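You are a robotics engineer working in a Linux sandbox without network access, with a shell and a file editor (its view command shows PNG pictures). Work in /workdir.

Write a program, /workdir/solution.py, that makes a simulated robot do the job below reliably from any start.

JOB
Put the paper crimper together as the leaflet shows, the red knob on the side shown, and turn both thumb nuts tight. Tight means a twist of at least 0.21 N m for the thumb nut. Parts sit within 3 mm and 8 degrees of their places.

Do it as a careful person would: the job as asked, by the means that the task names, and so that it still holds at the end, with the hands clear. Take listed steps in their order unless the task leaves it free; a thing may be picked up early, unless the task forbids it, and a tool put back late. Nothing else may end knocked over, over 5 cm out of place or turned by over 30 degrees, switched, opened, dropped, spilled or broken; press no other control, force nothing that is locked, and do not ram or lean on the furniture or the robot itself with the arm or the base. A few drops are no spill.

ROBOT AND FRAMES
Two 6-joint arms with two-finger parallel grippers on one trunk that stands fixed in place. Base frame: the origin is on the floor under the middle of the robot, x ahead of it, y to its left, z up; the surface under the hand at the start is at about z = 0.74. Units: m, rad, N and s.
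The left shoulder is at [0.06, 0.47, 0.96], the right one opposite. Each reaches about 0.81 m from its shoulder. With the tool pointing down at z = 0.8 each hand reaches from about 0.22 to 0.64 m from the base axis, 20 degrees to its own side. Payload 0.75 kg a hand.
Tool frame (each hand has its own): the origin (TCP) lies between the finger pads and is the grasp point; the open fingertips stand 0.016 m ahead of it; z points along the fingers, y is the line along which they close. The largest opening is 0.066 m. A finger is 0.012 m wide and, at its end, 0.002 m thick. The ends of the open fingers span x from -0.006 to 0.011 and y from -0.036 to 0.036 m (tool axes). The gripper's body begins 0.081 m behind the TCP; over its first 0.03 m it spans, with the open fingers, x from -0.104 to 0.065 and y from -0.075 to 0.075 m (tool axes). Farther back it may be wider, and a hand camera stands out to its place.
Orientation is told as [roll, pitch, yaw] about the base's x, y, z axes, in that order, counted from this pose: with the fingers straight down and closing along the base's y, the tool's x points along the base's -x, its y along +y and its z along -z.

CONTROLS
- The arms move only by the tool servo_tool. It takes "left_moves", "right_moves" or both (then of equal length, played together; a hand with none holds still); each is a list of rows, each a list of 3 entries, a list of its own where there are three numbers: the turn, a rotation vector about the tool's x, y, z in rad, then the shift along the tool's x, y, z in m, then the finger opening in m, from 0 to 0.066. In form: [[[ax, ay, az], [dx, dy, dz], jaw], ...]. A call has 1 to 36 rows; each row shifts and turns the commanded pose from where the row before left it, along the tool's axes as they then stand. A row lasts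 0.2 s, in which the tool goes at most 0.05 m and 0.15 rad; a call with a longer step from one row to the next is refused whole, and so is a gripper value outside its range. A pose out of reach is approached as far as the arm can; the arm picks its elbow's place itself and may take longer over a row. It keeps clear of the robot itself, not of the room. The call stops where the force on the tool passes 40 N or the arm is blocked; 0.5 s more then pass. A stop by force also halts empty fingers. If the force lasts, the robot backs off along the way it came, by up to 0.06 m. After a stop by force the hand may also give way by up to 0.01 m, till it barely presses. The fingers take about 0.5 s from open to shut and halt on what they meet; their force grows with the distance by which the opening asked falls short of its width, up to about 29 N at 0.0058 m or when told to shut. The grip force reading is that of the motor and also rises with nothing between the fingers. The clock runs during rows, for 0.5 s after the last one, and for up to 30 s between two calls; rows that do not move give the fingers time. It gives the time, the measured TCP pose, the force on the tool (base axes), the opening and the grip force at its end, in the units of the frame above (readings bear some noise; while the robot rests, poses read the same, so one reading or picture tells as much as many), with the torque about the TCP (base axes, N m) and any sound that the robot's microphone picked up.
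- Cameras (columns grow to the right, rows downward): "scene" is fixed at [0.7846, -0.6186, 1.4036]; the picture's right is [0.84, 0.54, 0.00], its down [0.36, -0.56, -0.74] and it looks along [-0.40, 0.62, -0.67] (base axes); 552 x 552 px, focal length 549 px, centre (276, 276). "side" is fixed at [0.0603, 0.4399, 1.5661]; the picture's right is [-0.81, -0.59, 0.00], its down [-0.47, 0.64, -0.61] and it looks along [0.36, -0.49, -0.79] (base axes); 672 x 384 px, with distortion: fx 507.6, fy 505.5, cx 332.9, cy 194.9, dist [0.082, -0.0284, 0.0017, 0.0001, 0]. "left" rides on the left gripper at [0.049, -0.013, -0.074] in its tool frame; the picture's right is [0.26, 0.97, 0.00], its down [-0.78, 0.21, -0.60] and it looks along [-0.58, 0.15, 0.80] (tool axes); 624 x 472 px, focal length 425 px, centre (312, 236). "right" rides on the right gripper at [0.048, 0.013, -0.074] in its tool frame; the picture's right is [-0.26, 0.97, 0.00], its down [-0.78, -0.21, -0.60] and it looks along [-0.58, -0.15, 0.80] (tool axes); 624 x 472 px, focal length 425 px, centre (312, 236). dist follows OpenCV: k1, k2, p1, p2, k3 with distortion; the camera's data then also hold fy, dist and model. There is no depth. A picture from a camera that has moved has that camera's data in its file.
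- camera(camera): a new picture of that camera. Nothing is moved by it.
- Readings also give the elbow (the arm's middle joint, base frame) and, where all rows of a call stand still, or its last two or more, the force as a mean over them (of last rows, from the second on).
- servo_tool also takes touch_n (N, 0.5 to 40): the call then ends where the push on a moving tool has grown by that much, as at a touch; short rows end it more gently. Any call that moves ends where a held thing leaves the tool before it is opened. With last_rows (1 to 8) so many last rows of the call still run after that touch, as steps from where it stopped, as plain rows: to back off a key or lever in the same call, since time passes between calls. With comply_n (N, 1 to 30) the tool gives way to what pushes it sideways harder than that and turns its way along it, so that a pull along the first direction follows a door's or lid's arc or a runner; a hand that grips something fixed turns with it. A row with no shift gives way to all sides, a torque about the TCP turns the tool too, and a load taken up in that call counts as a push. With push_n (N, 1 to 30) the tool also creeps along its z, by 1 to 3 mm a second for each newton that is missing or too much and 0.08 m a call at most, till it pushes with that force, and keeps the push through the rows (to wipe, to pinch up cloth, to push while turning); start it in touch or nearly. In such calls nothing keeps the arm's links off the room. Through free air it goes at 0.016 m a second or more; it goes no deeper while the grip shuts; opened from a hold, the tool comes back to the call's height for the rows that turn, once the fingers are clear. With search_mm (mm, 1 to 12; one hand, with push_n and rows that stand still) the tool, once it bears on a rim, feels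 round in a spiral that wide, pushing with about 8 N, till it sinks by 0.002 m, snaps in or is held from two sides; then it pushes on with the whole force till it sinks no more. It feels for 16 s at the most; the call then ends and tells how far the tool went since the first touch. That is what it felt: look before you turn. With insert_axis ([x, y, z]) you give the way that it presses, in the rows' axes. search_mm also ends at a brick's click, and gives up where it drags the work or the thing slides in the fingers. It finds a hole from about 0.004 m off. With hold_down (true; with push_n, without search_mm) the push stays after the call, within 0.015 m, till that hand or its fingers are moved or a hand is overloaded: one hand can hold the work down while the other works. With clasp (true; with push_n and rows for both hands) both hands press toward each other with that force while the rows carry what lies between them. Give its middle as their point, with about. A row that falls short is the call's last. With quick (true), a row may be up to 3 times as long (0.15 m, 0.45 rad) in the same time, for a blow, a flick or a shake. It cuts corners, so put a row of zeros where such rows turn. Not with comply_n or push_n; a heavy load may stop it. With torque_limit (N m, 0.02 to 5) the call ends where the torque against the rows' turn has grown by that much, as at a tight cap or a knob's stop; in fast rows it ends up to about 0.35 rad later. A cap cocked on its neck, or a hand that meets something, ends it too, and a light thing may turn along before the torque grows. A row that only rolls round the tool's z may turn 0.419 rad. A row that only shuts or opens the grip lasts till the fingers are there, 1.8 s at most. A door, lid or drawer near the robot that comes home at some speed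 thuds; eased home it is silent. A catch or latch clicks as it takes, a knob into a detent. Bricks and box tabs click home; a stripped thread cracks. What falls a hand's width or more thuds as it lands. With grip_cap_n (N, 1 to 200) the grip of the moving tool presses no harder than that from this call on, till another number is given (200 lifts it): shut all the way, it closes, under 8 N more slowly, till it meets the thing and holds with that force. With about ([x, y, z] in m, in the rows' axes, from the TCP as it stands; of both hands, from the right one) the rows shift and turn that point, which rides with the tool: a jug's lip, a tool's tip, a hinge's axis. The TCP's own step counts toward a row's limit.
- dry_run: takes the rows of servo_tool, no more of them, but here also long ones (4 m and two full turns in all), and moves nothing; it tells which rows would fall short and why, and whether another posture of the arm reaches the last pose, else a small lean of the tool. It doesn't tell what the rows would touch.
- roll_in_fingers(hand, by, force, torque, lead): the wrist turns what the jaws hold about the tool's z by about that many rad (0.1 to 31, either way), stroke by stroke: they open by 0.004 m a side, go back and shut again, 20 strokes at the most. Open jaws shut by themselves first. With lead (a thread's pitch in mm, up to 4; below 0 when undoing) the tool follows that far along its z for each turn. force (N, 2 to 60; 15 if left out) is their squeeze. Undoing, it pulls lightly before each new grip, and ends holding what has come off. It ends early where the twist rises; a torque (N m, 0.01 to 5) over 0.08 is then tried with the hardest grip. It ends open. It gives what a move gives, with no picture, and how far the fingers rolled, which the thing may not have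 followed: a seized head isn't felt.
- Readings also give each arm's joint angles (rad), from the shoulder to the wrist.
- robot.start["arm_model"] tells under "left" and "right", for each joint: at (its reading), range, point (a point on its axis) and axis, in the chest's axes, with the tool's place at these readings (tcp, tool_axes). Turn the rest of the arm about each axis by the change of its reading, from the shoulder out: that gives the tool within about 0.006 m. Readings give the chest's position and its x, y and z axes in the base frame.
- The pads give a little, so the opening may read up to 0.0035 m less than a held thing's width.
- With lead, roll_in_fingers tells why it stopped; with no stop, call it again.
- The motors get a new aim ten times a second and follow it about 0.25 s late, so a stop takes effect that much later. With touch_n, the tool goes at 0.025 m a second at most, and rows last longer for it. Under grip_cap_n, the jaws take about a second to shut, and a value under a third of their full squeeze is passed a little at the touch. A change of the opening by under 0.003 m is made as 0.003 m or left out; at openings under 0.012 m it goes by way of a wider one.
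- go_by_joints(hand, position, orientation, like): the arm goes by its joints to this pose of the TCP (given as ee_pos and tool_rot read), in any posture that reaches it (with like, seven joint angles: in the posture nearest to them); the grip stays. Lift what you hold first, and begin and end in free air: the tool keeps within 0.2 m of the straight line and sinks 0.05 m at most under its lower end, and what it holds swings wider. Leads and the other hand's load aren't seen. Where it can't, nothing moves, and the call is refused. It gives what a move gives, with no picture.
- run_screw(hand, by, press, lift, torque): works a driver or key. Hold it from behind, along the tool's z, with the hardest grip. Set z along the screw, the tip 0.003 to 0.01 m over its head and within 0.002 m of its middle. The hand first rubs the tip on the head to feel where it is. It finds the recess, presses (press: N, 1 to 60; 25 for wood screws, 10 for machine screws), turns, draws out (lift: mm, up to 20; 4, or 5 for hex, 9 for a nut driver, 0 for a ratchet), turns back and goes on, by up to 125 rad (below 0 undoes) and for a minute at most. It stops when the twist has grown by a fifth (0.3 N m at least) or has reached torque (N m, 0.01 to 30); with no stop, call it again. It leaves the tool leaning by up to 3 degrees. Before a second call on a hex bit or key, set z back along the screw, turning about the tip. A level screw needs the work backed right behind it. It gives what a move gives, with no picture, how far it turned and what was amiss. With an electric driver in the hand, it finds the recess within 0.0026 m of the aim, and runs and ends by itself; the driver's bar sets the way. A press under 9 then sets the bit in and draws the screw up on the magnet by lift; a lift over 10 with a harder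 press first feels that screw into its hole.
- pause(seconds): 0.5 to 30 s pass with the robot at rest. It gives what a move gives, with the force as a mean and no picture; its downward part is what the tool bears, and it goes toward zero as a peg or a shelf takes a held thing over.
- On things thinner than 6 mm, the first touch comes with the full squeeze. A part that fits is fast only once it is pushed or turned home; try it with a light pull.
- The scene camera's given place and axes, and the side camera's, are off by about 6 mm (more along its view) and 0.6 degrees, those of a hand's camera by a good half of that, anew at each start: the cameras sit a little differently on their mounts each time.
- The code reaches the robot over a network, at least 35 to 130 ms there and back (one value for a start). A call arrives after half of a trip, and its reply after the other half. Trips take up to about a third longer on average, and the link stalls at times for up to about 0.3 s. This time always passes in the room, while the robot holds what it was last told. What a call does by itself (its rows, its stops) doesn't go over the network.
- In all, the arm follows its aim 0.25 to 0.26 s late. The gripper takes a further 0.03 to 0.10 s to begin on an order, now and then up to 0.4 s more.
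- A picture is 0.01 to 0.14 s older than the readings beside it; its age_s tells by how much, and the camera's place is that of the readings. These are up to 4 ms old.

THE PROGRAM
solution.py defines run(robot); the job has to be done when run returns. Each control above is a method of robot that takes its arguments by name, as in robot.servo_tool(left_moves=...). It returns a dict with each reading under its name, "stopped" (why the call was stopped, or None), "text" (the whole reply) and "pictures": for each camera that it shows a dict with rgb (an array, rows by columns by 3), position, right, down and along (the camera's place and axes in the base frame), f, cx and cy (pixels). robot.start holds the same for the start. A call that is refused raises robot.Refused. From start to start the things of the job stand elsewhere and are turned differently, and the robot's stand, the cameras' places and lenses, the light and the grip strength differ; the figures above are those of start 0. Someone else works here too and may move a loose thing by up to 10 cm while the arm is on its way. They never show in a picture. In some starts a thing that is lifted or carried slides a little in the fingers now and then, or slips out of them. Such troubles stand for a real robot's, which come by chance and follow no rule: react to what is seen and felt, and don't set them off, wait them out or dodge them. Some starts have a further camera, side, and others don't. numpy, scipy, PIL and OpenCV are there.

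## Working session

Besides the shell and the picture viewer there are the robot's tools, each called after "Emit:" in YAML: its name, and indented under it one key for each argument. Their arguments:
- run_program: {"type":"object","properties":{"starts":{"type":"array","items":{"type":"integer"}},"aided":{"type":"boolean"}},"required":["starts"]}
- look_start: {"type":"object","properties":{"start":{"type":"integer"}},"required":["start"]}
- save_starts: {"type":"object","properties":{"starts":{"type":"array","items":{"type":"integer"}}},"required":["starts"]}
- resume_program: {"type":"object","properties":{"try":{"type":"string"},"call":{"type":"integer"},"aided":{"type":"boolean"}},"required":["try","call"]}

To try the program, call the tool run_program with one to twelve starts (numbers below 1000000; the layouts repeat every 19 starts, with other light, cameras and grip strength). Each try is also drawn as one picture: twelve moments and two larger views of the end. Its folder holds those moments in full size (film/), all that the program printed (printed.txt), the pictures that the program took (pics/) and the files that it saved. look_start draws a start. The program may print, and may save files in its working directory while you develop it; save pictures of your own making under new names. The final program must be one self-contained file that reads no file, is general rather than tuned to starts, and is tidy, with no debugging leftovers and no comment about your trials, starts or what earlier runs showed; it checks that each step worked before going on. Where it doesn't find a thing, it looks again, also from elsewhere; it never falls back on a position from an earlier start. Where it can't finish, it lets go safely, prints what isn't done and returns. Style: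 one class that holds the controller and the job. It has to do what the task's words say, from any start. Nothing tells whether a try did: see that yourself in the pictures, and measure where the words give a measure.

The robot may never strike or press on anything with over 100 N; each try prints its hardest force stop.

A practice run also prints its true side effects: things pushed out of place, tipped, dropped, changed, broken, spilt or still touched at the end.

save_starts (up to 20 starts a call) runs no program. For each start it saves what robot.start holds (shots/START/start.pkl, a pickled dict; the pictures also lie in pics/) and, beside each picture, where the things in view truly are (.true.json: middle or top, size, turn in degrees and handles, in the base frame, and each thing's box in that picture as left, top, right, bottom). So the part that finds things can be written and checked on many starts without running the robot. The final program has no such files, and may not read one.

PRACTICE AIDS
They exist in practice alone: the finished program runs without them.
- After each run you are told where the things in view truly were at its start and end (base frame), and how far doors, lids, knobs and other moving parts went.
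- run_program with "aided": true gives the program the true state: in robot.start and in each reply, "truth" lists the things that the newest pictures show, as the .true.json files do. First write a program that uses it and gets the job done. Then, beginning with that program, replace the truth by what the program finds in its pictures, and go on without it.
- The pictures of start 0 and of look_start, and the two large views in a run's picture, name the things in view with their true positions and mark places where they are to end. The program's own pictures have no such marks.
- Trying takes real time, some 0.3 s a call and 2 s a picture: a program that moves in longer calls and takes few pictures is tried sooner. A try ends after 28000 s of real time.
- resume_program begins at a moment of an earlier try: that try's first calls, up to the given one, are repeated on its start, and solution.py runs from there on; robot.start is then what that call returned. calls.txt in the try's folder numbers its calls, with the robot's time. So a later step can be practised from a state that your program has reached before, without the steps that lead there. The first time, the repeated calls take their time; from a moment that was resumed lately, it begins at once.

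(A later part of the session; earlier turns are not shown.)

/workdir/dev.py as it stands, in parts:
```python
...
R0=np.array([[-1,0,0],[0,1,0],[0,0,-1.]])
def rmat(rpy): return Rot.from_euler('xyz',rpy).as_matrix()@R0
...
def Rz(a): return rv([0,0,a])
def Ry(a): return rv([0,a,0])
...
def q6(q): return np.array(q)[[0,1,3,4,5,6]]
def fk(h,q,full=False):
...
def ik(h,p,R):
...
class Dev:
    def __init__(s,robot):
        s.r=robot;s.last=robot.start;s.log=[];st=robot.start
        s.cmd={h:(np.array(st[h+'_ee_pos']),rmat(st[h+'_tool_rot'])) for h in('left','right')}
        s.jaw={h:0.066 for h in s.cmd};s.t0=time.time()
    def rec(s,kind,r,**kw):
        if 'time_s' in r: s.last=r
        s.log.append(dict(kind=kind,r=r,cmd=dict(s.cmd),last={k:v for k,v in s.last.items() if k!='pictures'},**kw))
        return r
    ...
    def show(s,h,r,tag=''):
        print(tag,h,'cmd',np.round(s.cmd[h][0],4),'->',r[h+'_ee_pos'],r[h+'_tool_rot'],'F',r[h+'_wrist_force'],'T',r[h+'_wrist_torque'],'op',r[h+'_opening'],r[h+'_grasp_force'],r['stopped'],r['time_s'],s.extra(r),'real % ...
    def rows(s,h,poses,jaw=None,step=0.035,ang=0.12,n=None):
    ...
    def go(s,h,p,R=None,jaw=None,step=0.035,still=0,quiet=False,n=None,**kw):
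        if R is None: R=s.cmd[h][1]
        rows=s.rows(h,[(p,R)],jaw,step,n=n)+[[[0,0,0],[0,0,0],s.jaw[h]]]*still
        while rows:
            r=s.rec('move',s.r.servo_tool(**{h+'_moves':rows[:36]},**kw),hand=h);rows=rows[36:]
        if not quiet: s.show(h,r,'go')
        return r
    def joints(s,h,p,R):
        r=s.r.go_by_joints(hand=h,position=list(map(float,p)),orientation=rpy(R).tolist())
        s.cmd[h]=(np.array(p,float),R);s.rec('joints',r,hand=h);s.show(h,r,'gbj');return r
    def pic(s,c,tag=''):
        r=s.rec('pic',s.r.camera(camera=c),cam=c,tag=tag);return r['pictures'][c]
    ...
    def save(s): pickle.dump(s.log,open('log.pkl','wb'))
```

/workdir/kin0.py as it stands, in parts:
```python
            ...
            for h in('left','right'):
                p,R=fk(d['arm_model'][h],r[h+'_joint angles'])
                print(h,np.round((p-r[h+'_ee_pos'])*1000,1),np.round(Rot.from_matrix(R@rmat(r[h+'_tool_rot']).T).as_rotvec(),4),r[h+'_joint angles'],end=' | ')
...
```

```bash
cd /workdir; cut -c1-230 runs/005_start0/printed.txt | sed 's/  */ /g' | sed 's/cmd \[ *\([-0-9.]*\)[^]]*\] q/cmd \1 q/'
```

```text
gbj left cmd [0.3 0.3 1. ] -> [0.3007, 0.3481, 0.9937] [0.011, 0.026, -0.002] F [6.2, -3.0, 2.7] T [0.13, 0.17, -0.01] op 0.0661 0.0 None 1.4 [] real 2
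gbj right cmd [ 0.4 -0.1 0.9] -> [0.4347, -0.1026, 0.9133] [-0.001, -0.173, 0.6] F [-6.3, -6.7, -0.6] T [-0.09, 0.16, -0.04] op 0.0661 0.1 None 2.7 [] real 3
[ 0.8 0.5 1.3 -0. 1.1 0.2]
S cmd 0. q [ 3.1 6.5 11.2 2.8 7. -1. ] ik [ 3.1 6.2 12.7 0.4 5.5 1.6] tau*10 [ 0.2 2. 25.1 1.3 20.2 0.4] 3.9
S cmd 5. q [ 3.1 11.5 11.2 7.8 4. -1. ] ik [ 2.9 11.1 11.9 7.3 3.2 -0.5] tau*10 [ 2.5 -1.2 11.9 1.4 9. 0. ] 5.0
S cmd 10. q [ 8.1 11.5 11.2 7.8 4. 4. ] ik [ 9. 12.5 11.3 6.8 4.5 4.8] tau*10 [ -3.2 -10.1 -7.3 -0.9 -2.5 0. ] 6.2
S cmd 15. q [12.1 18.5 13.2 16.8 14. 13. ] ik [11.3 20. 13. 16.1 12.8 15.2] tau*10 [ -2.6 -14.3 -13.9 -1.9 -6. -0.5] 7.3
S cmd 20. q [17.1 20.5 25.2 16.8 16. 20. ] ik [17.4 20.9 26.3 16.8 14.8 20.5] tau*10 [ 1.7 -8.2 -5.3 0.5 -2. 0.1] 8.5
S cmd 25. q [22.1 27.5 36.2 24.8 19. 25. ] ik [22.9 26.7 36.5 23.9 18.8 26.4] tau*10 [ 0.1 -2.7 5.5 0.2 3.9 -0.1] 9.6
S cmd 30. q [29.1 36.5 36.2 24.8 28. 30. ] ik [30.2 35. 35.7 23.7 26.6 32. ] tau*10 [ -2.7 -10.3 -4.7 -1.3 0. -0.1] 10.8
S cmd 35. q [33.1 39.5 36.2 33.8 30. 30. ] ik [32.8 38. 38.4 32.9 28.1 33. ] tau*10 [ -4.3 -10.1 -8.3 -1.7 -3.1 -0.2] 12.0
S cmd 40. q [38.1 43.5 41.2 37.8 40. 34. ] ik [38.2 44.2 40.2 35.8 41. 35.5] tau*10 [-2.2 -9.3 -3.4 -1.3 0.4 -0.1] 13.1
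S cmd 45. q [41.1 50.5 51.2 43.8 42. 43. ] ik [42.3 49.6 51.7 43.9 40.7 43.6] tau*10 [ 0.3 -0.6 6.6 -0.1 4.3 -0.4] 14.3
S cmd 50. q [48.1 53.5 51.2 43.8 47. 48. ] ik [48.2 53.2 53.9 44.2 45.1 49.6] tau*10 [ 0.7 -4.7 -2.4 -0.5 -0.8 -0.3] 15.4
S cmd 55. q [52.1 60.5 60.2 52.8 51. 51. ] ik [52.3 58.8 62.8 52.3 48.1 52.7] tau*10 [-0.9 -6.4 -2.4 -0.6 -0.5 -0.3] 16.6
S cmd 60. q [57.1 64.5 62.2 52.8 54. 57. ] ik [56.2 64.2 63.3 54.2 53.2 56. ] tau*10 [ -1.9 -11.9 -10.7 -0.9 -4. -0.3] 17.7
S cmd 55. q [54.1 64.5 64.2 56.8 54. 53. ] ik [54.7 64.1 64.1 55.5 53.2 54. ] tau*10 [ 0.9 -2.5 6.1 0.1 6.7 -0.1] 18.9
S cmd 50. q [50.1 64.5 58.2 50.8 56. 51. ] ik [49.1 65. 58.8 51.3 54.4 51. ] tau*10 [-1.3 7.2 17.8 -0.9 11.6 -0.5] 20.0
S cmd 45. q [45.1 64.5 58.2 49.8 44. 48. ] ik [45.1 65.1 58.9 50.6 43.2 48.1] tau*10 [1.1 5.5 6.8 1.4 4.2 0.6] 21.2
S cmd 40. q [43.1 64.5 53.2 40.8 44. 43. ] ik [43.8 64.9 53.2 39.5 44.5 44.1] tau*10 [-2.2 9.7 19.2 -0.6 11.7 0.1] 22.3
S cmd 35. q [40.1 64.5 46.2 37.8 42. 39. ] ik [39. 65.2 45.8 37.4 42.8 39.1] tau*10 [ 3. 15.5 23.1 1.7 12.4 0.5] 23.5
S cmd 30. q [31.1 64.5 41.2 33.8 33. 34. ] ik [31.8 63.8 42.2 33.4 31.3 34.3] tau*10 [ 2.5 16.2 19.5 1.4 8.3 -0.1] 24.6
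S cmd 25. q [26.1 64.5 37.2 30.8 32. 20. ] ik [25.9 63.2 38.8 28.6 30.2 22.4] tau*10 [ 1.3 21. 16.4 0.9 5.1 -0.1] 25.8
S cmd 20. q [20.1 62.5 30.2 23.8 26. 20. ] ik [20.6 62.5 31.8 24.6 24.4 19.5] tau*10 [-1.7 18.4 15.5 0.1 5. 0.4] 26.9
S cmd 15. q [17.1 62.5 23.2 17.8 23. 18. ] ik [16.5 62.7 21.7 17.8 23.4 19.1] tau*10 [ 0.6 19.9 15.5 1. 3.8 0.2] 28.1
S cmd 10. q [12.1 60.5 16.2 9.8 23. 11. ] ik [12. 61.1 16.7 9.1 21.5 12.1] tau*10 [ 2.2 17.8 11.1 1.3 2.3 -0. ] 29.2
S cmd 5. q [ 6.1 55.5 13.2 5.8 12. 4. ] ik [ 5.9 54.9 12.9 4.9 12.8 4.7] tau*10 [-2.2 23.9 17.6 -0.1 4.9 -0. ] 30.4
S cmd 0. q [ 3.1 48.5 11.2 -1.2 5. 4. ] ik [ 3.7 46.6 12.8 -0.7 3.8 3.8] tau*10 [ 3. 18.2 9.9 2.5 1.4 0.7] 31.5
S cmd -5. q [-0.9 36.5 9.2 -8.2 -1. 1. ] ik [-0.5 36.8 10. -8.8 -3.5 3. ] tau*10 [ 0.8 11.4 -1.2 0.8 -4. 0.2] 32.7
S cmd -10. q [ -5.9 36.5 4.2 -11.2 -3. -3. ] ik [ -6.3 35.2 5.5 -10.3 -4.4 -2.3] tau*10 [ 3.5 19.4 14.9 2.2 4.1 0.2] 33.8
S cmd -15. q [-10.9 31.5 3.2 -13.2 -8. -15. ] ik [-11.7 31. 2.5 -14.4 -8.9 -14.8] tau*10 [ 4.2 15.3 9.2 2.2 2.3 0.3] 35.0
S cmd -20. q [-17.9 24.5 -3.8 -18.2 -15. -18. ] ik [-17.4 24.5 -4.4 -19.4 -16.1 -18.4] tau*10 [-1.2 18.6 5.4 0.1 -1.9 0.1] 36.1
S cmd -25. q [-21.9 15.5 -5.8 -22.2 -24. -22. ] ik [-21.7 15.5 -4.6 -23. -25.7 -21. ] tau*10 [ 0.6 15.3 8.9 1.5 1.7 0.6] 37.3
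S cmd -30. q [-28.9 15.5 -14.8 -24.2 -24. -29. ] ik [-28. 16. -16.4 -24.4 -25.4 -26.9] tau*10 [ 0. 17.8 9.8 1.1 2.1 0.5] 38.4
S cmd -35. q [-31.9 10.5 -17.8 -36.2 -31. -31. ] ik [-31.8 10.1 -19. -36.2 -32.6 -30. ] tau*10 [ 5.3 16.4 5.5 1.7 -0.7 -0.2] 39.6
S cmd -40. q [-38.9 3.5 -23.8 -36.2 -38. -36. ] ik [-38.6 2.9 -21.6 -37.9 -41. -34. ] tau*10 [ 0.1 13.1 0.3 0.9 -3.9 0.4] 40.9
S cmd -45. q [-43.9 3.5 -28.8 -43.2 -38. -46. ] ik [-43.7 1.8 -28.5 -42.6 -39.9 -45.7] tau*10 [ 0.3 17.2 10.9 0.7 2.5 0.1] 42.0
S cmd -50. q [-50.9 -2.5 -37.8 -43.2 -40. -55. ] ik [-50.1 -2.2 -35.9 -44.8 -42.6 -51. ] tau*10 [ 2.5 22.5 17.7 2.1 5.4 0.2] 43.2
S cmd -55. q [-52.9 -12.5 -37.8 -55.2 -57. -53. ] ik [-53.1 -13.8 -36.6 -54.6 -60.7 -53.4] tau*10 [ 2.7 6.1 -12.7 0.8 -11.3 0.5] 44.3
S cmd -60. q [-59.9 -17.5 -42.8 -55.2 -61. -62. ] ik [-60.9 -17.7 -41.3 -53.3 -61.8 -63.6] tau*10 [-5.4 23.3 16.8 -1.2 4.4 0.2] 45.5
S cmd -55. q [-57.9 -17.5 -42.8 -55.2 -59. -62. ] ik [-58.7 -18.7 -40.7 -54.1 -61.2 -61.1] tau*10 [-1.1 14.2 7.5 -0.4 -0.8 -0.3] 46.6
S cmd -50. q [-50.9 -17.5 -42.8 -53.2 -56. -53. ] ik [-49.9 -19.2 -41.7 -55.7 -57.1 -52.3] tau*10 [ 0.3 -2.6 -22.5 -1.2 -17.1 -0.4] 47.8
S cmd -45. q [-48.9 -17.5 -40.8 -39.2 -50. -53. ] ik [-49.5 -18. -42.6 -39.1 -50.1 -55.5] tau*10 [ -3.5 -7.4 -23.6 -2. -16.6 -0.3] 48.9
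S cmd -40. q [-43.9 -17.5 -40.8 -36.2 -43. -50. ] ik [-43.6 -18.4 -40.1 -37. -43.1 -49.1] tau*10 [ -0.1 -6.1 -17.5 -1.2 -12.4 -0.6] 50.1
S cmd -35. q [-33.9 -17.5 -31.8 -38.2 -36. -32. ] ik [-34.6 -18.3 -31.8 -38.5 -38.7 -32. ] tau*10 [-3.5 -0.9 -1. -1. -1.6 -0.1] 51.2
S cmd -30. q [-31.9 -17.5 -31.8 -31.2 -29. -32. ] ik [-32.1 -17.5 -32.6 -29.7 -28.7 -33. ] tau*10 [ -0.5 -9.1 -11.3 -1.3 -5.9 -0.5] 52.4
S cmd -25. q [-26.9 -17.5 -19.8 -25.2 -31. -29. ] ik [-26.8 -17.9 -19.3 -26.8 -31.9 -27.8] tau*10 [-3.4 -3.1 -0. -0.8 0.9 -0.1] 53.5
S cmd -20. q [-24.9 -16.5 -19.8 -17.2 -24. -29. ] ik [-24.7 -16. -18.2 -19. -25.8 -25.5] tau*10 [ 1.2 -10.3 -10.1 -0.4 -4.6 -0.1] 54.7
S cmd -15. q [-17.9 -7.5 -12.8 -17.2 -15. -22. ] ik [-18.3 -7.2 -11.9 -18.3 -17.7 -21. ] tau*10 [-7.2 2. 12.4 -2.7 8. -0.2] 55.9
S cmd -10. q [-14.9 -2.5 -10.8 -11.2 -10. -12. ] ik [-14. -2.3 -11.3 -11.7 -9.8 -9. ] tau*10 [-3.9 -7.5 -0.7 -1.8 1.4 -0.5] 57.0
S cmd -5. q [-10.9 1.5 -2.8 -3.2 -8. -8. ] ik [-10.2 0.1 -1.8 -2.9 -11.1 -7.8] tau*10 [ 1.7 -12. -11.9 0.2 -5.2 -0.3] 58.1
S cmd 0. q [-0.9 3.5 3.2 -3.2 -5. 1. ] ik [-0.8 4.3 3.2 -4.3 -5.8 2.3] tau*10 [ 0.3 -14.1 -10.6 0.1 -2.9 -0.1] 59.3
P cmd 0. q [-0.9 4.5 4.2 -3.2 -5. 1. ] ik [-0.3 3.8 6.6 -3.6 -6.7 0.7] tau*10 [-3.3 -9.9 -5.8 -1.1 -0.7 -0. ] 61.9
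P cmd 0. q [-0.9 4.5 6.2 -3.2 -5. 1. ] ik [-0.8 4.8 8.3 -2.3 -8.6 -0.2] tau*10 [ 1.3 -5.4 -1.9 0.2 0.5 -0.2] 64.4
P cmd 0. q [-0.9 6.5 6.2 -3.2 -5. 1. ] ik [-0.3 5.3 8.1 -1.9 -7. 0. ] tau*10 [-5.8 -8.6 -4.4 -2.1 -0. -0.2] 66.9
Traceback (most recent call last):
 File "solution.py", line 24, in run
 r=d.rec('move',robot.servo_tool(right_moves=d.rows(h,poses,n=1)));rep('D',q0,r)
 ~~~~~~~~~~~~~~~~^^^^^^^^^^^^^^^^^^^^^^^^^^^^^^^^^
Refused: row 2 steps farther than a row can; nothing moved
```

```bash
cd /workdir; cat > solution.py <<'E'
import sys; sys.path.insert(0,'/workdir')
from dev import *
np.set_printoptions(precision=4,suppress=True,linewidth=200)
def run(robot):
    d=Dev(robot);h='right';D=[]
    d.joints('left',[0.3,0.35,1.0],R0)
    p=np.array([0.44,-0.1,0.92]);R=Rz(0.6)@Ry(-0.2)@R0
    d.joints(h,p,R)
    q0=ik(h,p,R)
    def rep(tag,qc,r):
        qm=ik(h,r[h+'_ee_pos'],rmat(r[h+'_tool_rot']))
        D.append((tag,r['time_s'],qc-q0,q6(r[h+'_joint angles'])-q0,qm-q0,np.r_[r[h+'_wrist_force'],r[h+'_wrist_torque']],np.array(r[h+'_ee_pos'])-p))
    for i in range(10): rep('P',q0,d.rec('p',robot.pause(seconds=0.5)))
    for i in range(15): rep('Z',q0,d.go(h,p,R,quiet=True))
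    for s in list(range(0,30))+list(range(30,0,-1)):
        qc=q0+s*1e-3
        rep('S',qc,d.go(h,*fk(h,qc),quiet=True))
    for amp,n,rep_ in((0.025,8,1),(0.025,12,1),(0.025,8,2),(0.025,16,1)):
        poses=[]
        for k in range(n): poses+=[fk(h,q0+amp*(1-k/n)*(-1)**k*np.array([.5,1.5,.5,.5,.5,.5]))]*rep_
        poses.append(fk(h,q0))
        r=d.rec('move',robot.servo_tool(right_moves=d.rows(h,poses,n=1)));rep('D',q0,r)
        rep('P',q0,d.rec('p',robot.pause(seconds=0.5)))
        d.go(h,*fk(h,q0+.05),quiet=True);r=d.go(h,*fk(h,q0),quiet=True);rep('B',q0,r)
        rep('P',q0,d.rec('p',robot.pause(seconds=0.5)))
    pickle.dump(D,open('D.pkl','wb'))
    # push the frame's base
    d.go(h,[0.36,-0.05,0.85],R0,jaw=0.0)
    d.go(h,[0.375,-0.025,0.80],R0,jaw=0.0);d.pic(h)
    d.go(h,[0.375,-0.025,0.774],R0,jaw=0.0,step=0.01);d.pic(h)
    for k in range(8):
        d.go(h,[0.385+0.006*k,-0.025,0.774],R0,step=0.003,still=2)
    d.pic(h)
    d.go(h,[0.375,-0.025,0.80],R0,jaw=0.0)
    d.save()
E
python3 -c "import matplotlib; print(matplotlib.__version__)"; pip list 2>/dev/null | head -40
```

```text
Traceback (most recent call last):
  File "<string>", line 1, in <module>
    import matplotlib; print(matplotlib.__version__)
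    ^^^^^^^^^^^^^^^^^
ModuleNotFoundError: No module named 'matplotlib'
```

Emit:
run_program:
  starts: [0]

```text
start 0: the program crashed; ended at 70 s after 88 calls; force stops 0; side effects: none; picture: runs/006_start0/film.png
truly, at the start (base frame, m): roller with red knob middle [0.469, -0.3, 0.777], turned -90.0 degrees; plain roller middle [0.554, -0.285, 0.777], turned -90.0 degrees; brass spacer block middle [0.328, -0.103, 0.758], turned -23.0 degrees; nylon pressure block middle [0.289, 0.073, 0.757], turned 144.0 degrees; brass spacer block middle [0.49, -0.126, 0.758], turned -10.0 degrees; nylon pressure block middle [0.32, -0.025, 0.757], turned -65.0 degrees; crimper bridge middle [0.55, 0.235, 0.761], turned -90.0 degrees; feed plate middle [0.455, 0.285, 0.762], turned -90.0 degrees; thumb nut middle [0.346, 0.287, 0.756], turned -79.0 degrees; thumb nut middle [0.312, -0.375, 0.756], turned 123.0 degrees; crimper frame middle [0.468, -0.025, 0.808], turned -90.0 degrees; crimper project board middle [0.45, -0.025, 0.759], turned -90.0 degrees
truly, at the end (base frame, m): roller with red knob middle [0.469, -0.3, 0.777], turned -90.0 degrees; plain roller middle [0.554, -0.285, 0.777], turned -90.0 degrees; brass spacer block middle [0.328, -0.103, 0.758], turned -23.0 degrees; nylon pressure block middle [0.289, 0.073, 0.757], turned 144.0 degrees; brass spacer block middle [0.49, -0.126, 0.758], turned -10.0 degrees; nylon pressure block middle [0.32, -0.025, 0.757], turned -65.0 degrees; crimper bridge middle [0.55, 0.235, 0.761], turned -90.0 degrees; feed plate middle [0.455, 0.285, 0.762], turned -90.0 degrees; thumb nut middle [0.346, 0.287, 0.756], turned -79.0 degrees; thumb nut middle [0.312, -0.375, 0.756], turned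 123.0 degrees; crimper frame middle [0.468, -0.025, 0.808], turned -90.0 degrees; crimper project board middle [0.45, -0.025, 0.759], turned -90.0 degrees; crimper leaflet middle [0.766, -0.025, 0.873], turned -98.0 degrees
gbj left cmd [0.3  0.35 1.  ] -> [0.3007, 0.3481, 0.9937] [0.011, 0.026, -0.002] F [6.2, -3.0, 2.7] T [0.13, 0.17, -0.01] op 0.0661 0.0 None 1.4 [] real 1
gbj right cmd [ 0.44 -0.1   0.92] -> [0.4347, -0.1026, 0.9133] [-0.001, -0.173, 0.6] F [-6.3, -6.7, -0.6] T [-0.09, 0.16, -0.04] op 0.0661 0.1 None 2.7 [] real 2
Traceback (most recent call last):
  File "solution.py", line 22, in run
    r=d.rec('move',robot.servo_tool(right_moves=d.rows(h,poses,n=1)));rep('D',q0,r)
                   ~~~~~~~~~~~~~~~~^^^^^^^^^^^^^^^^^^^^^^^^^^^^^^^^^
Refused: row 2 steps farther than a row can; nothing moved
```

```bash
cd /workdir; sed -i 's/robot.servo_tool(right_moves=d.rows(h,poses,n=1))/robot.servo_tool(right_moves=d.rows(h,poses,n=1),quick=True)/' solution.py
```

```text
(no output)
```

Emit:
run_program:
  starts: [0]

```text
start 0: the program ran to its end; ended at 117 s after 122 calls; force stops 0; side effects: none; picture: runs/007_start0/film.png
truly, at the start (base frame, m): roller with red knob middle [0.469, -0.3, 0.777], turned -90.0 degrees; plain roller middle [0.554, -0.285, 0.777], turned -90.0 degrees; brass spacer block middle [0.328, -0.103, 0.758], turned -23.0 degrees; nylon pressure block middle [0.289, 0.073, 0.757], turned 144.0 degrees; brass spacer block middle [0.49, -0.126, 0.758], turned -10.0 degrees; nylon pressure block middle [0.32, -0.025, 0.757], turned -65.0 degrees; crimper bridge middle [0.55, 0.235, 0.761], turned -90.0 degrees; feed plate middle [0.455, 0.285, 0.762], turned -90.0 degrees; thumb nut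 middle [0.346, 0.287, 0.756], turned -79.0 degrees; thumb nut middle [0.312, -0.375, 0.756], turned 123.0 degrees; crimper frame middle [0.468, -0.025, 0.808], turned -90.0 degrees; crimper project board middle [0.45, -0.025, 0.759], turned -90.0 degrees
truly, at the end (base frame, m): roller with red knob middle [0.469, -0.3, 0.777], turned -90.0 degrees; plain roller middle [0.554, -0.285, 0.777], turned -90.0 degrees; brass spacer block middle [0.328, -0.103, 0.758], turned -23.0 degrees; nylon pressure block middle [0.289, 0.073, 0.757], turned 144.0 degrees; brass spacer block middle [0.49, -0.126, 0.758], turned -10.0 degrees; nylon pressure block middle [0.371, 0.004, 0.757], turned -68.0 degrees; crimper bridge middle [0.55, 0.235, 0.761], turned -90.0 degrees; feed plate middle [0.455, 0.285, 0.762], turned -90.0 degrees; thumb nut middle [0.346, 0.287, 0.756], turned -79.0 degrees; thumb nut middle [0.312, -0.375, 0.756], turned 122.0 degrees; crimper project board middle [0.45, -0.025, 0.759], turned -90.0 degrees; crimper frame middle [0.476, -0.021, 0.808], turned -93.0 degrees; crimper leaflet middle [0.766, -0.025, 0.873], turned -98.0 degrees
gbj left cmd [0.3  0.35 1.  ] -> [0.3007, 0.3485, 0.9938] [0.014, 0.028, -0.002] F [6.2, -2.9, 2.7] T [0.13, 0.17, -0.01] op 0.0661 0.0 None 1.4 [] real 1
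gbj right cmd [ 0.44 -0.1   0.92] -> [0.4345, -0.1021, 0.9127] [-0.003, -0.171, 0.597] F [-6.7, -7.1, -0.8] T [-0.1, 0.17, -0.04] op 0.0661 0.1 None 2.7 [] real 3
go right cmd [ 0.36 -0.05  0.85] -> [0.36, -0.0558, 0.8427] [-0.014, 0.005, 0.002] F [-6.7, -8.3, 0.3] T [0.11, -0.13, 0.04] op 0.0 22.5 None 101.4 [] real 64
go right cmd [ 0.375 -0.025  0.8  ] -> [0.3726, -0.03, 0.7923] [-0.018, 0.011, 0.0] F [-6.3, -8.7, 1.3] T [-0.04, -0.06, 0.05] op 0.0 22.7 None 102.3 [] real 65
go right cmd [ 0.375 -0.025  0.774] -> [0.3744, -0.0273, 0.7707] [-0.009, 0.003, 0.0] F [0.6, 0.4, 2.5] T [-0.17, 0.08, 0.02] op 0.0 22.8 None 103.5 [] real 67
go right cmd [ 0.385 -0.025  0.774] -> [0.3813, -0.0282, 0.7662] [-0.014, 0.007, -0.002] F [-8.2, -10.7, 1.1] T [0.17, -0.13, 0.0] op 0.0 23.0 None 105.3 [] real 68
go right cmd [ 0.391 -0.025  0.774] -> [0.3877, -0.0284, 0.7662] [-0.014, 0.007, -0.002] F [-8.7, -10.3, 1.8] T [0.18, -0.16, 0.01] op 0.0 22.8 None 106.9 [] real 69
go right cmd [ 0.397 -0.025  0.774] -> [0.3929, -0.0285, 0.7662] [-0.014, 0.009, 0.0] F [-8.5, -10.5, 1.9] T [0.16, -0.13, 0.01] op 0.0 22.7 None 108.4 [] real 70
go right cmd [ 0.403 -0.025  0.774] -> [0.3975, -0.0286, 0.766] [-0.018, 0.012, 0.0] F [-10.7, -11.5, 2.1] T [0.11, -0.14, -0.02] op 0.0 23.0 None 110.0 [] real 71
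go right cmd [ 0.409 -0.025  0.774] -> [0.3977, -0.0284, 0.7658] [-0.028, 0.024, -0.002] F [-17.9, -19.2, 7.2] T [0.1, -0.17, -0.1] op 0.0 22.8 None 111.5 [] real 73
go right cmd [ 0.415 -0.025  0.774] -> [0.3998, -0.0258, 0.7662] [-0.026, 0.03, 0.002] F [-21.9, -19.6, 8.6] T [0.08, -0.19, -0.13] op 0.0 22.4 None 113.1 [] real 75
go right cmd [ 0.421 -0.025  0.774] -> [0.4024, -0.0232, 0.7662] [-0.023, 0.032, 0.005] F [-22.9, -18.3, 8.9] T [0.09, -0.2, -0.13] op 0.0 22.7 None 114.6 [] real 77
go right cmd [ 0.427 -0.025  0.774] -> [0.4056, -0.0213, 0.7663] [-0.021, 0.035, 0.011] F [-24.6, -19.3, 9.4] T [0.1, -0.22, -0.13] op 0.0 23.0 None 116.0 [] real 79
go right cmd [ 0.375 -0.025  0.8  ] -> [0.3699, -0.0325, 0.7719] [-0.042, 0.03, 0.0] F [7.8, 10.9, -2.6] T [-0.15, 0.05, 0.05] op 0.0 22.6 None 117.0 [] real 80
```

```bash
cd /workdir; python3 -c "
import pickle,numpy as np
np.set_printoptions(precision=1,suppress=True,linewidth=200)
D=pickle.load(open('runs/007_start0/D.pkl','rb'))
f=lambda a:' '.join('%.1f'%x for x in a)
for t,tm,c,q,k,F,p in D: print(t,'%.0f'%(c[0]*1e3),'|',f(k*1e3),'|',f(p*1e3))
"
```

```text
P 0 | 4.5 7.8 8.6 1.4 10.9 5.3 | -5.2 -1.6 -7.3
P 0 | 4.3 8.8 6.1 1.4 12.4 5.1 | -4.9 -1.4 -7.1
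P 0 | 3.8 8.6 7.2 1.7 8.4 5.5 | -4.4 -1.2 -7.2
P 0 | 3.6 9.3 5.9 1.8 8.9 5.3 | -4.2 -1.1 -7.2
P 0 | 3.3 9.8 5.0 1.8 9.2 5.0 | -4.0 -1.1 -7.2
P 0 | 2.8 10.1 3.8 1.9 10.1 4.3 | -3.7 -1.2 -7.0
P 0 | 2.8 10.7 3.2 1.9 10.2 4.3 | -3.6 -1.1 -7.1
P 0 | 2.8 9.7 5.2 1.5 7.3 4.6 | -3.5 -1.1 -7.1
P 0 | 2.5 10.2 4.4 1.5 7.6 4.2 | -3.3 -1.1 -7.1
P 0 | 2.3 10.5 4.1 1.6 7.5 4.1 | -3.2 -1.1 -7.2
Z 0 | 2.3 10.7 4.5 1.5 6.9 4.1 | -3.2 -1.1 -7.4
Z 0 | 2.3 10.7 4.5 1.5 6.9 4.1 | -3.2 -1.1 -7.4
Z 0 | 2.2 11.1 4.2 1.6 6.8 4.0 | -3.1 -1.1 -7.5
Z 0 | 2.2 11.1 4.2 1.6 6.8 4.0 | -3.1 -1.1 -7.5
Z 0 | 2.0 11.4 4.0 1.6 6.7 3.8 | -3.0 -1.1 -7.6
Z 0 | 1.9 11.7 3.6 1.6 6.9 3.7 | -2.9 -1.1 -7.6
Z 0 | 1.9 11.8 3.7 1.6 6.6 3.7 | -2.9 -1.1 -7.7
Z 0 | 1.8 12.0 3.3 1.7 6.8 3.5 | -2.8 -1.1 -7.7
Z 0 | 1.8 12.1 3.5 1.4 6.6 4.7 | -2.8 -1.1 -7.8
Z 0 | 1.8 12.2 3.6 1.4 6.3 4.7 | -2.8 -1.1 -7.9
Z 0 | 1.7 12.5 3.2 1.5 6.4 4.5 | -2.7 -1.1 -7.9
Z 0 | 2.0 13.2 2.7 1.4 6.3 4.8 | -2.7 -0.9 -8.1
Z 0 | 1.8 13.4 2.3 1.4 6.4 4.7 | -2.6 -0.9 -8.1
Z 0 | 2.6 13.8 2.0 -0.9 6.8 6.4 | -2.6 -0.9 -8.2
Z 0 | 2.6 13.9 2.2 -0.9 6.5 6.5 | -2.6 -0.9 -8.3
S 0 | 2.5 14.1 1.8 -0.9 6.7 6.3 | -2.5 -0.9 -8.3
S 1 | 1.8 13.7 3.2 1.0 3.4 4.9 | -2.3 -0.7 -8.4
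S 2 | 1.7 13.9 4.5 1.0 1.8 4.8 | -2.3 -0.8 -8.9
S 3 | 1.7 13.5 8.3 1.3 -1.7 2.9 | -2.6 -1.0 -9.8
S 4 | 2.6 14.3 7.4 4.5 1.8 6.3 | -3.7 -0.6 -10.1
S 5 | 2.5 14.8 7.1 5.0 3.7 6.0 | -3.9 -0.8 -10.3
S 6 | 5.1 14.3 7.9 4.5 3.4 8.7 | -4.9 0.0 -10.3
S 7 | 4.4 15.0 11.2 6.3 2.2 7.5 | -5.4 -0.5 -11.7
S 8 | 7.5 14.7 12.9 3.5 1.4 11.8 | -6.4 0.1 -12.0
S 9 | 6.4 15.0 13.2 12.9 6.0 6.6 | -7.9 0.1 -12.5
S 10 | 6.9 15.9 13.5 11.1 7.2 7.9 | -8.1 -0.2 -13.1
S 11 | 8.1 18.4 15.6 11.6 10.7 9.1 | -9.6 -0.7 -15.2
S 12 | 10.4 18.9 14.2 11.7 13.6 11.3 | -10.6 0.0 -15.1
S 13 | 11.4 19.1 18.2 11.9 11.4 12.3 | -11.5 -0.1 -16.4
S 14 | 13.0 20.7 22.3 13.2 7.5 13.5 | -12.6 0.3 -18.4
S 15 | 13.5 20.3 24.0 14.9 5.8 15.3 | -13.1 0.6 -18.7
S 16 | 15.3 21.3 25.0 14.7 14.0 18.2 | -15.1 -0.2 -19.8
S 17 | 15.3 22.1 23.9 16.1 16.2 18.7 | -15.4 -0.1 -19.9
S 18 | 16.3 22.0 25.2 14.5 13.1 19.3 | -15.4 0.2 -20.2
S 19 | 16.8 23.9 27.2 20.1 15.3 19.6 | -17.1 0.3 -21.9
S 20 | 16.3 24.8 27.4 22.8 15.8 18.0 | -17.4 0.3 -22.4
S 21 | 17.2 25.7 29.3 21.2 16.3 19.6 | -18.0 -0.1 -23.5
S 22 | 19.0 26.8 31.1 21.4 15.4 21.4 | -19.0 0.3 -24.6
S 23 | 21.6 31.4 28.3 21.1 22.8 24.3 | -20.6 0.5 -26.3
S 24 | 23.6 30.7 30.3 23.0 21.2 25.5 | -21.7 1.3 -26.5
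S 25 | 24.3 30.9 31.1 22.9 20.2 26.2 | -22.0 1.5 -26.8
S 26 | 25.7 36.6 31.8 28.6 24.8 27.4 | -24.3 1.6 -30.1
S 27 | 25.9 37.2 31.1 28.6 24.9 27.7 | -24.3 1.8 -30.2
S 28 | 26.1 38.3 30.3 28.5 24.7 27.8 | -24.2 2.0 -30.5
S 29 | 27.4 38.3 33.4 28.8 23.6 30.1 | -25.2 2.0 -31.4
S 30 | 30.0 38.6 35.9 26.9 23.2 32.5 | -26.4 2.2 -32.3
S 29 | 30.0 38.4 37.2 26.9 22.1 32.6 | -26.5 2.1 -32.6
S 28 | 30.0 38.4 37.2 26.9 22.1 32.6 | -26.5 2.1 -32.6
S 27 | 29.4 38.3 37.7 28.3 22.4 31.4 | -26.6 1.9 -32.7
S 26 | 28.5 37.6 36.1 29.4 28.5 30.1 | -26.9 1.2 -32.0
S 25 | 29.4 38.5 34.1 22.2 27.1 31.9 | -25.7 1.2 -31.8
S 24 | 26.6 38.8 34.5 23.8 23.0 28.3 | -24.4 0.9 -32.0
S 23 | 26.1 39.1 34.1 23.9 23.2 27.9 | -24.2 0.8 -32.0
S 22 | 23.9 39.5 27.8 21.5 27.4 26.5 | -22.4 0.4 -30.4
S 21 | 23.8 39.0 28.4 21.1 25.4 26.6 | -22.1 0.5 -30.3
S 20 | 22.6 38.7 29.1 22.6 21.5 24.8 | -21.5 0.7 -30.3
S 19 | 21.5 39.5 28.4 21.3 15.7 24.2 | -20.0 1.1 -30.3
S 18 | 19.4 38.5 29.6 21.5 15.4 22.0 | -19.4 0.2 -30.2
S 17 | 19.7 39.1 27.4 14.1 17.6 22.4 | -18.4 -0.5 -29.8
S 16 | 19.7 38.5 27.0 13.6 16.5 22.6 | -18.1 -0.3 -29.4
S 15 | 18.8 38.4 26.9 15.8 16.3 21.8 | -18.0 -0.3 -29.3
S 14 | 16.1 38.4 22.7 15.1 16.6 20.3 | -16.1 -0.5 -28.0
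S 13 | 15.9 38.4 21.7 14.9 16.6 20.2 | -15.8 -0.4 -27.7
S 12 | 13.6 39.4 13.3 14.5 20.0 16.8 | -13.7 -0.1 -25.7
S 11 | 13.6 38.3 15.1 14.0 17.4 17.1 | -13.6 -0.1 -25.6
S 10 | 10.9 39.1 13.1 16.1 10.0 3.5 | -11.5 0.6 -25.2
S 9 | 9.9 38.8 13.6 16.3 9.8 2.5 | -11.2 0.2 -25.2
S 8 | 9.1 38.0 13.9 14.2 10.7 2.6 | -10.8 -0.5 -24.9
S 7 | 9.0 38.3 13.0 6.8 10.7 1.6 | -9.6 -1.3 -24.7
S 6 | 9.0 36.6 15.6 6.4 7.7 1.8 | -9.6 -1.4 -24.6
S 5 | 8.7 37.1 13.7 5.8 9.2 5.7 | -9.3 -1.4 -24.3
S 4 | 7.7 37.2 13.2 6.0 9.6 4.7 | -8.9 -1.7 -24.2
S 3 | 5.1 37.8 11.3 5.7 2.8 2.1 | -6.6 -1.4 -23.7
S 2 | 4.9 36.7 12.6 5.3 0.6 2.2 | -6.4 -1.4 -23.5
S 1 | 4.2 36.4 11.3 5.4 2.1 1.4 | -6.1 -1.6 -23.0
D 0 | 0.6 30.2 9.9 -1.3 1.9 0.5 | -3.3 -3.2 -19.2
P 0 | 0.7 29.7 9.7 -1.5 1.5 0.6 | -3.2 -3.1 -18.9
B 0 | 1.0 45.9 19.3 3.9 2.4 -0.7 | -6.8 -5.1 -30.4
P 0 | -0.9 44.1 19.0 4.7 1.1 -3.0 | -5.9 -5.4 -29.4
D 0 | -0.1 38.4 3.4 -0.8 0.1 -2.3 | -1.9 -2.2 -21.4
P 0 | -0.1 38.3 3.2 -0.8 0.3 -2.3 | -1.9 -2.2 -21.3
B 0 | -0.7 41.6 21.8 4.6 -4.2 -2.7 | -5.7 -5.0 -28.8
P 0 | -0.7 41.9 16.8 3.8 -3.4 -2.4 | -4.7 -4.2 -27.4
D 0 | -3.7 20.7 5.6 0.1 1.2 0.2 | -0.6 -3.3 -12.8
P 0 | -3.4 21.3 4.9 0.1 1.3 0.5 | -0.6 -3.1 -12.9
B 0 | 1.4 49.7 9.4 1.1 13.0 4.6 | -6.2 -5.0 -29.6
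P 0 | 0.7 49.9 4.2 0.5 14.1 3.1 | -5.0 -4.4 -28.1
D 0 | 0.3 38.1 5.7 -0.8 0.1 0.1 | -2.5 -2.5 -22.0
P 0 | 0.4 36.8 8.0 -1.3 -2.8 0.5 | -2.5 -2.5 -21.9
B 0 | -2.7 51.7 11.2 3.0 9.9 -1.1 | -5.0 -6.3 -31.1
P 0 | -3.2 50.5 8.6 3.5 10.5 -1.9 | -4.4 -5.9 -29.7
```

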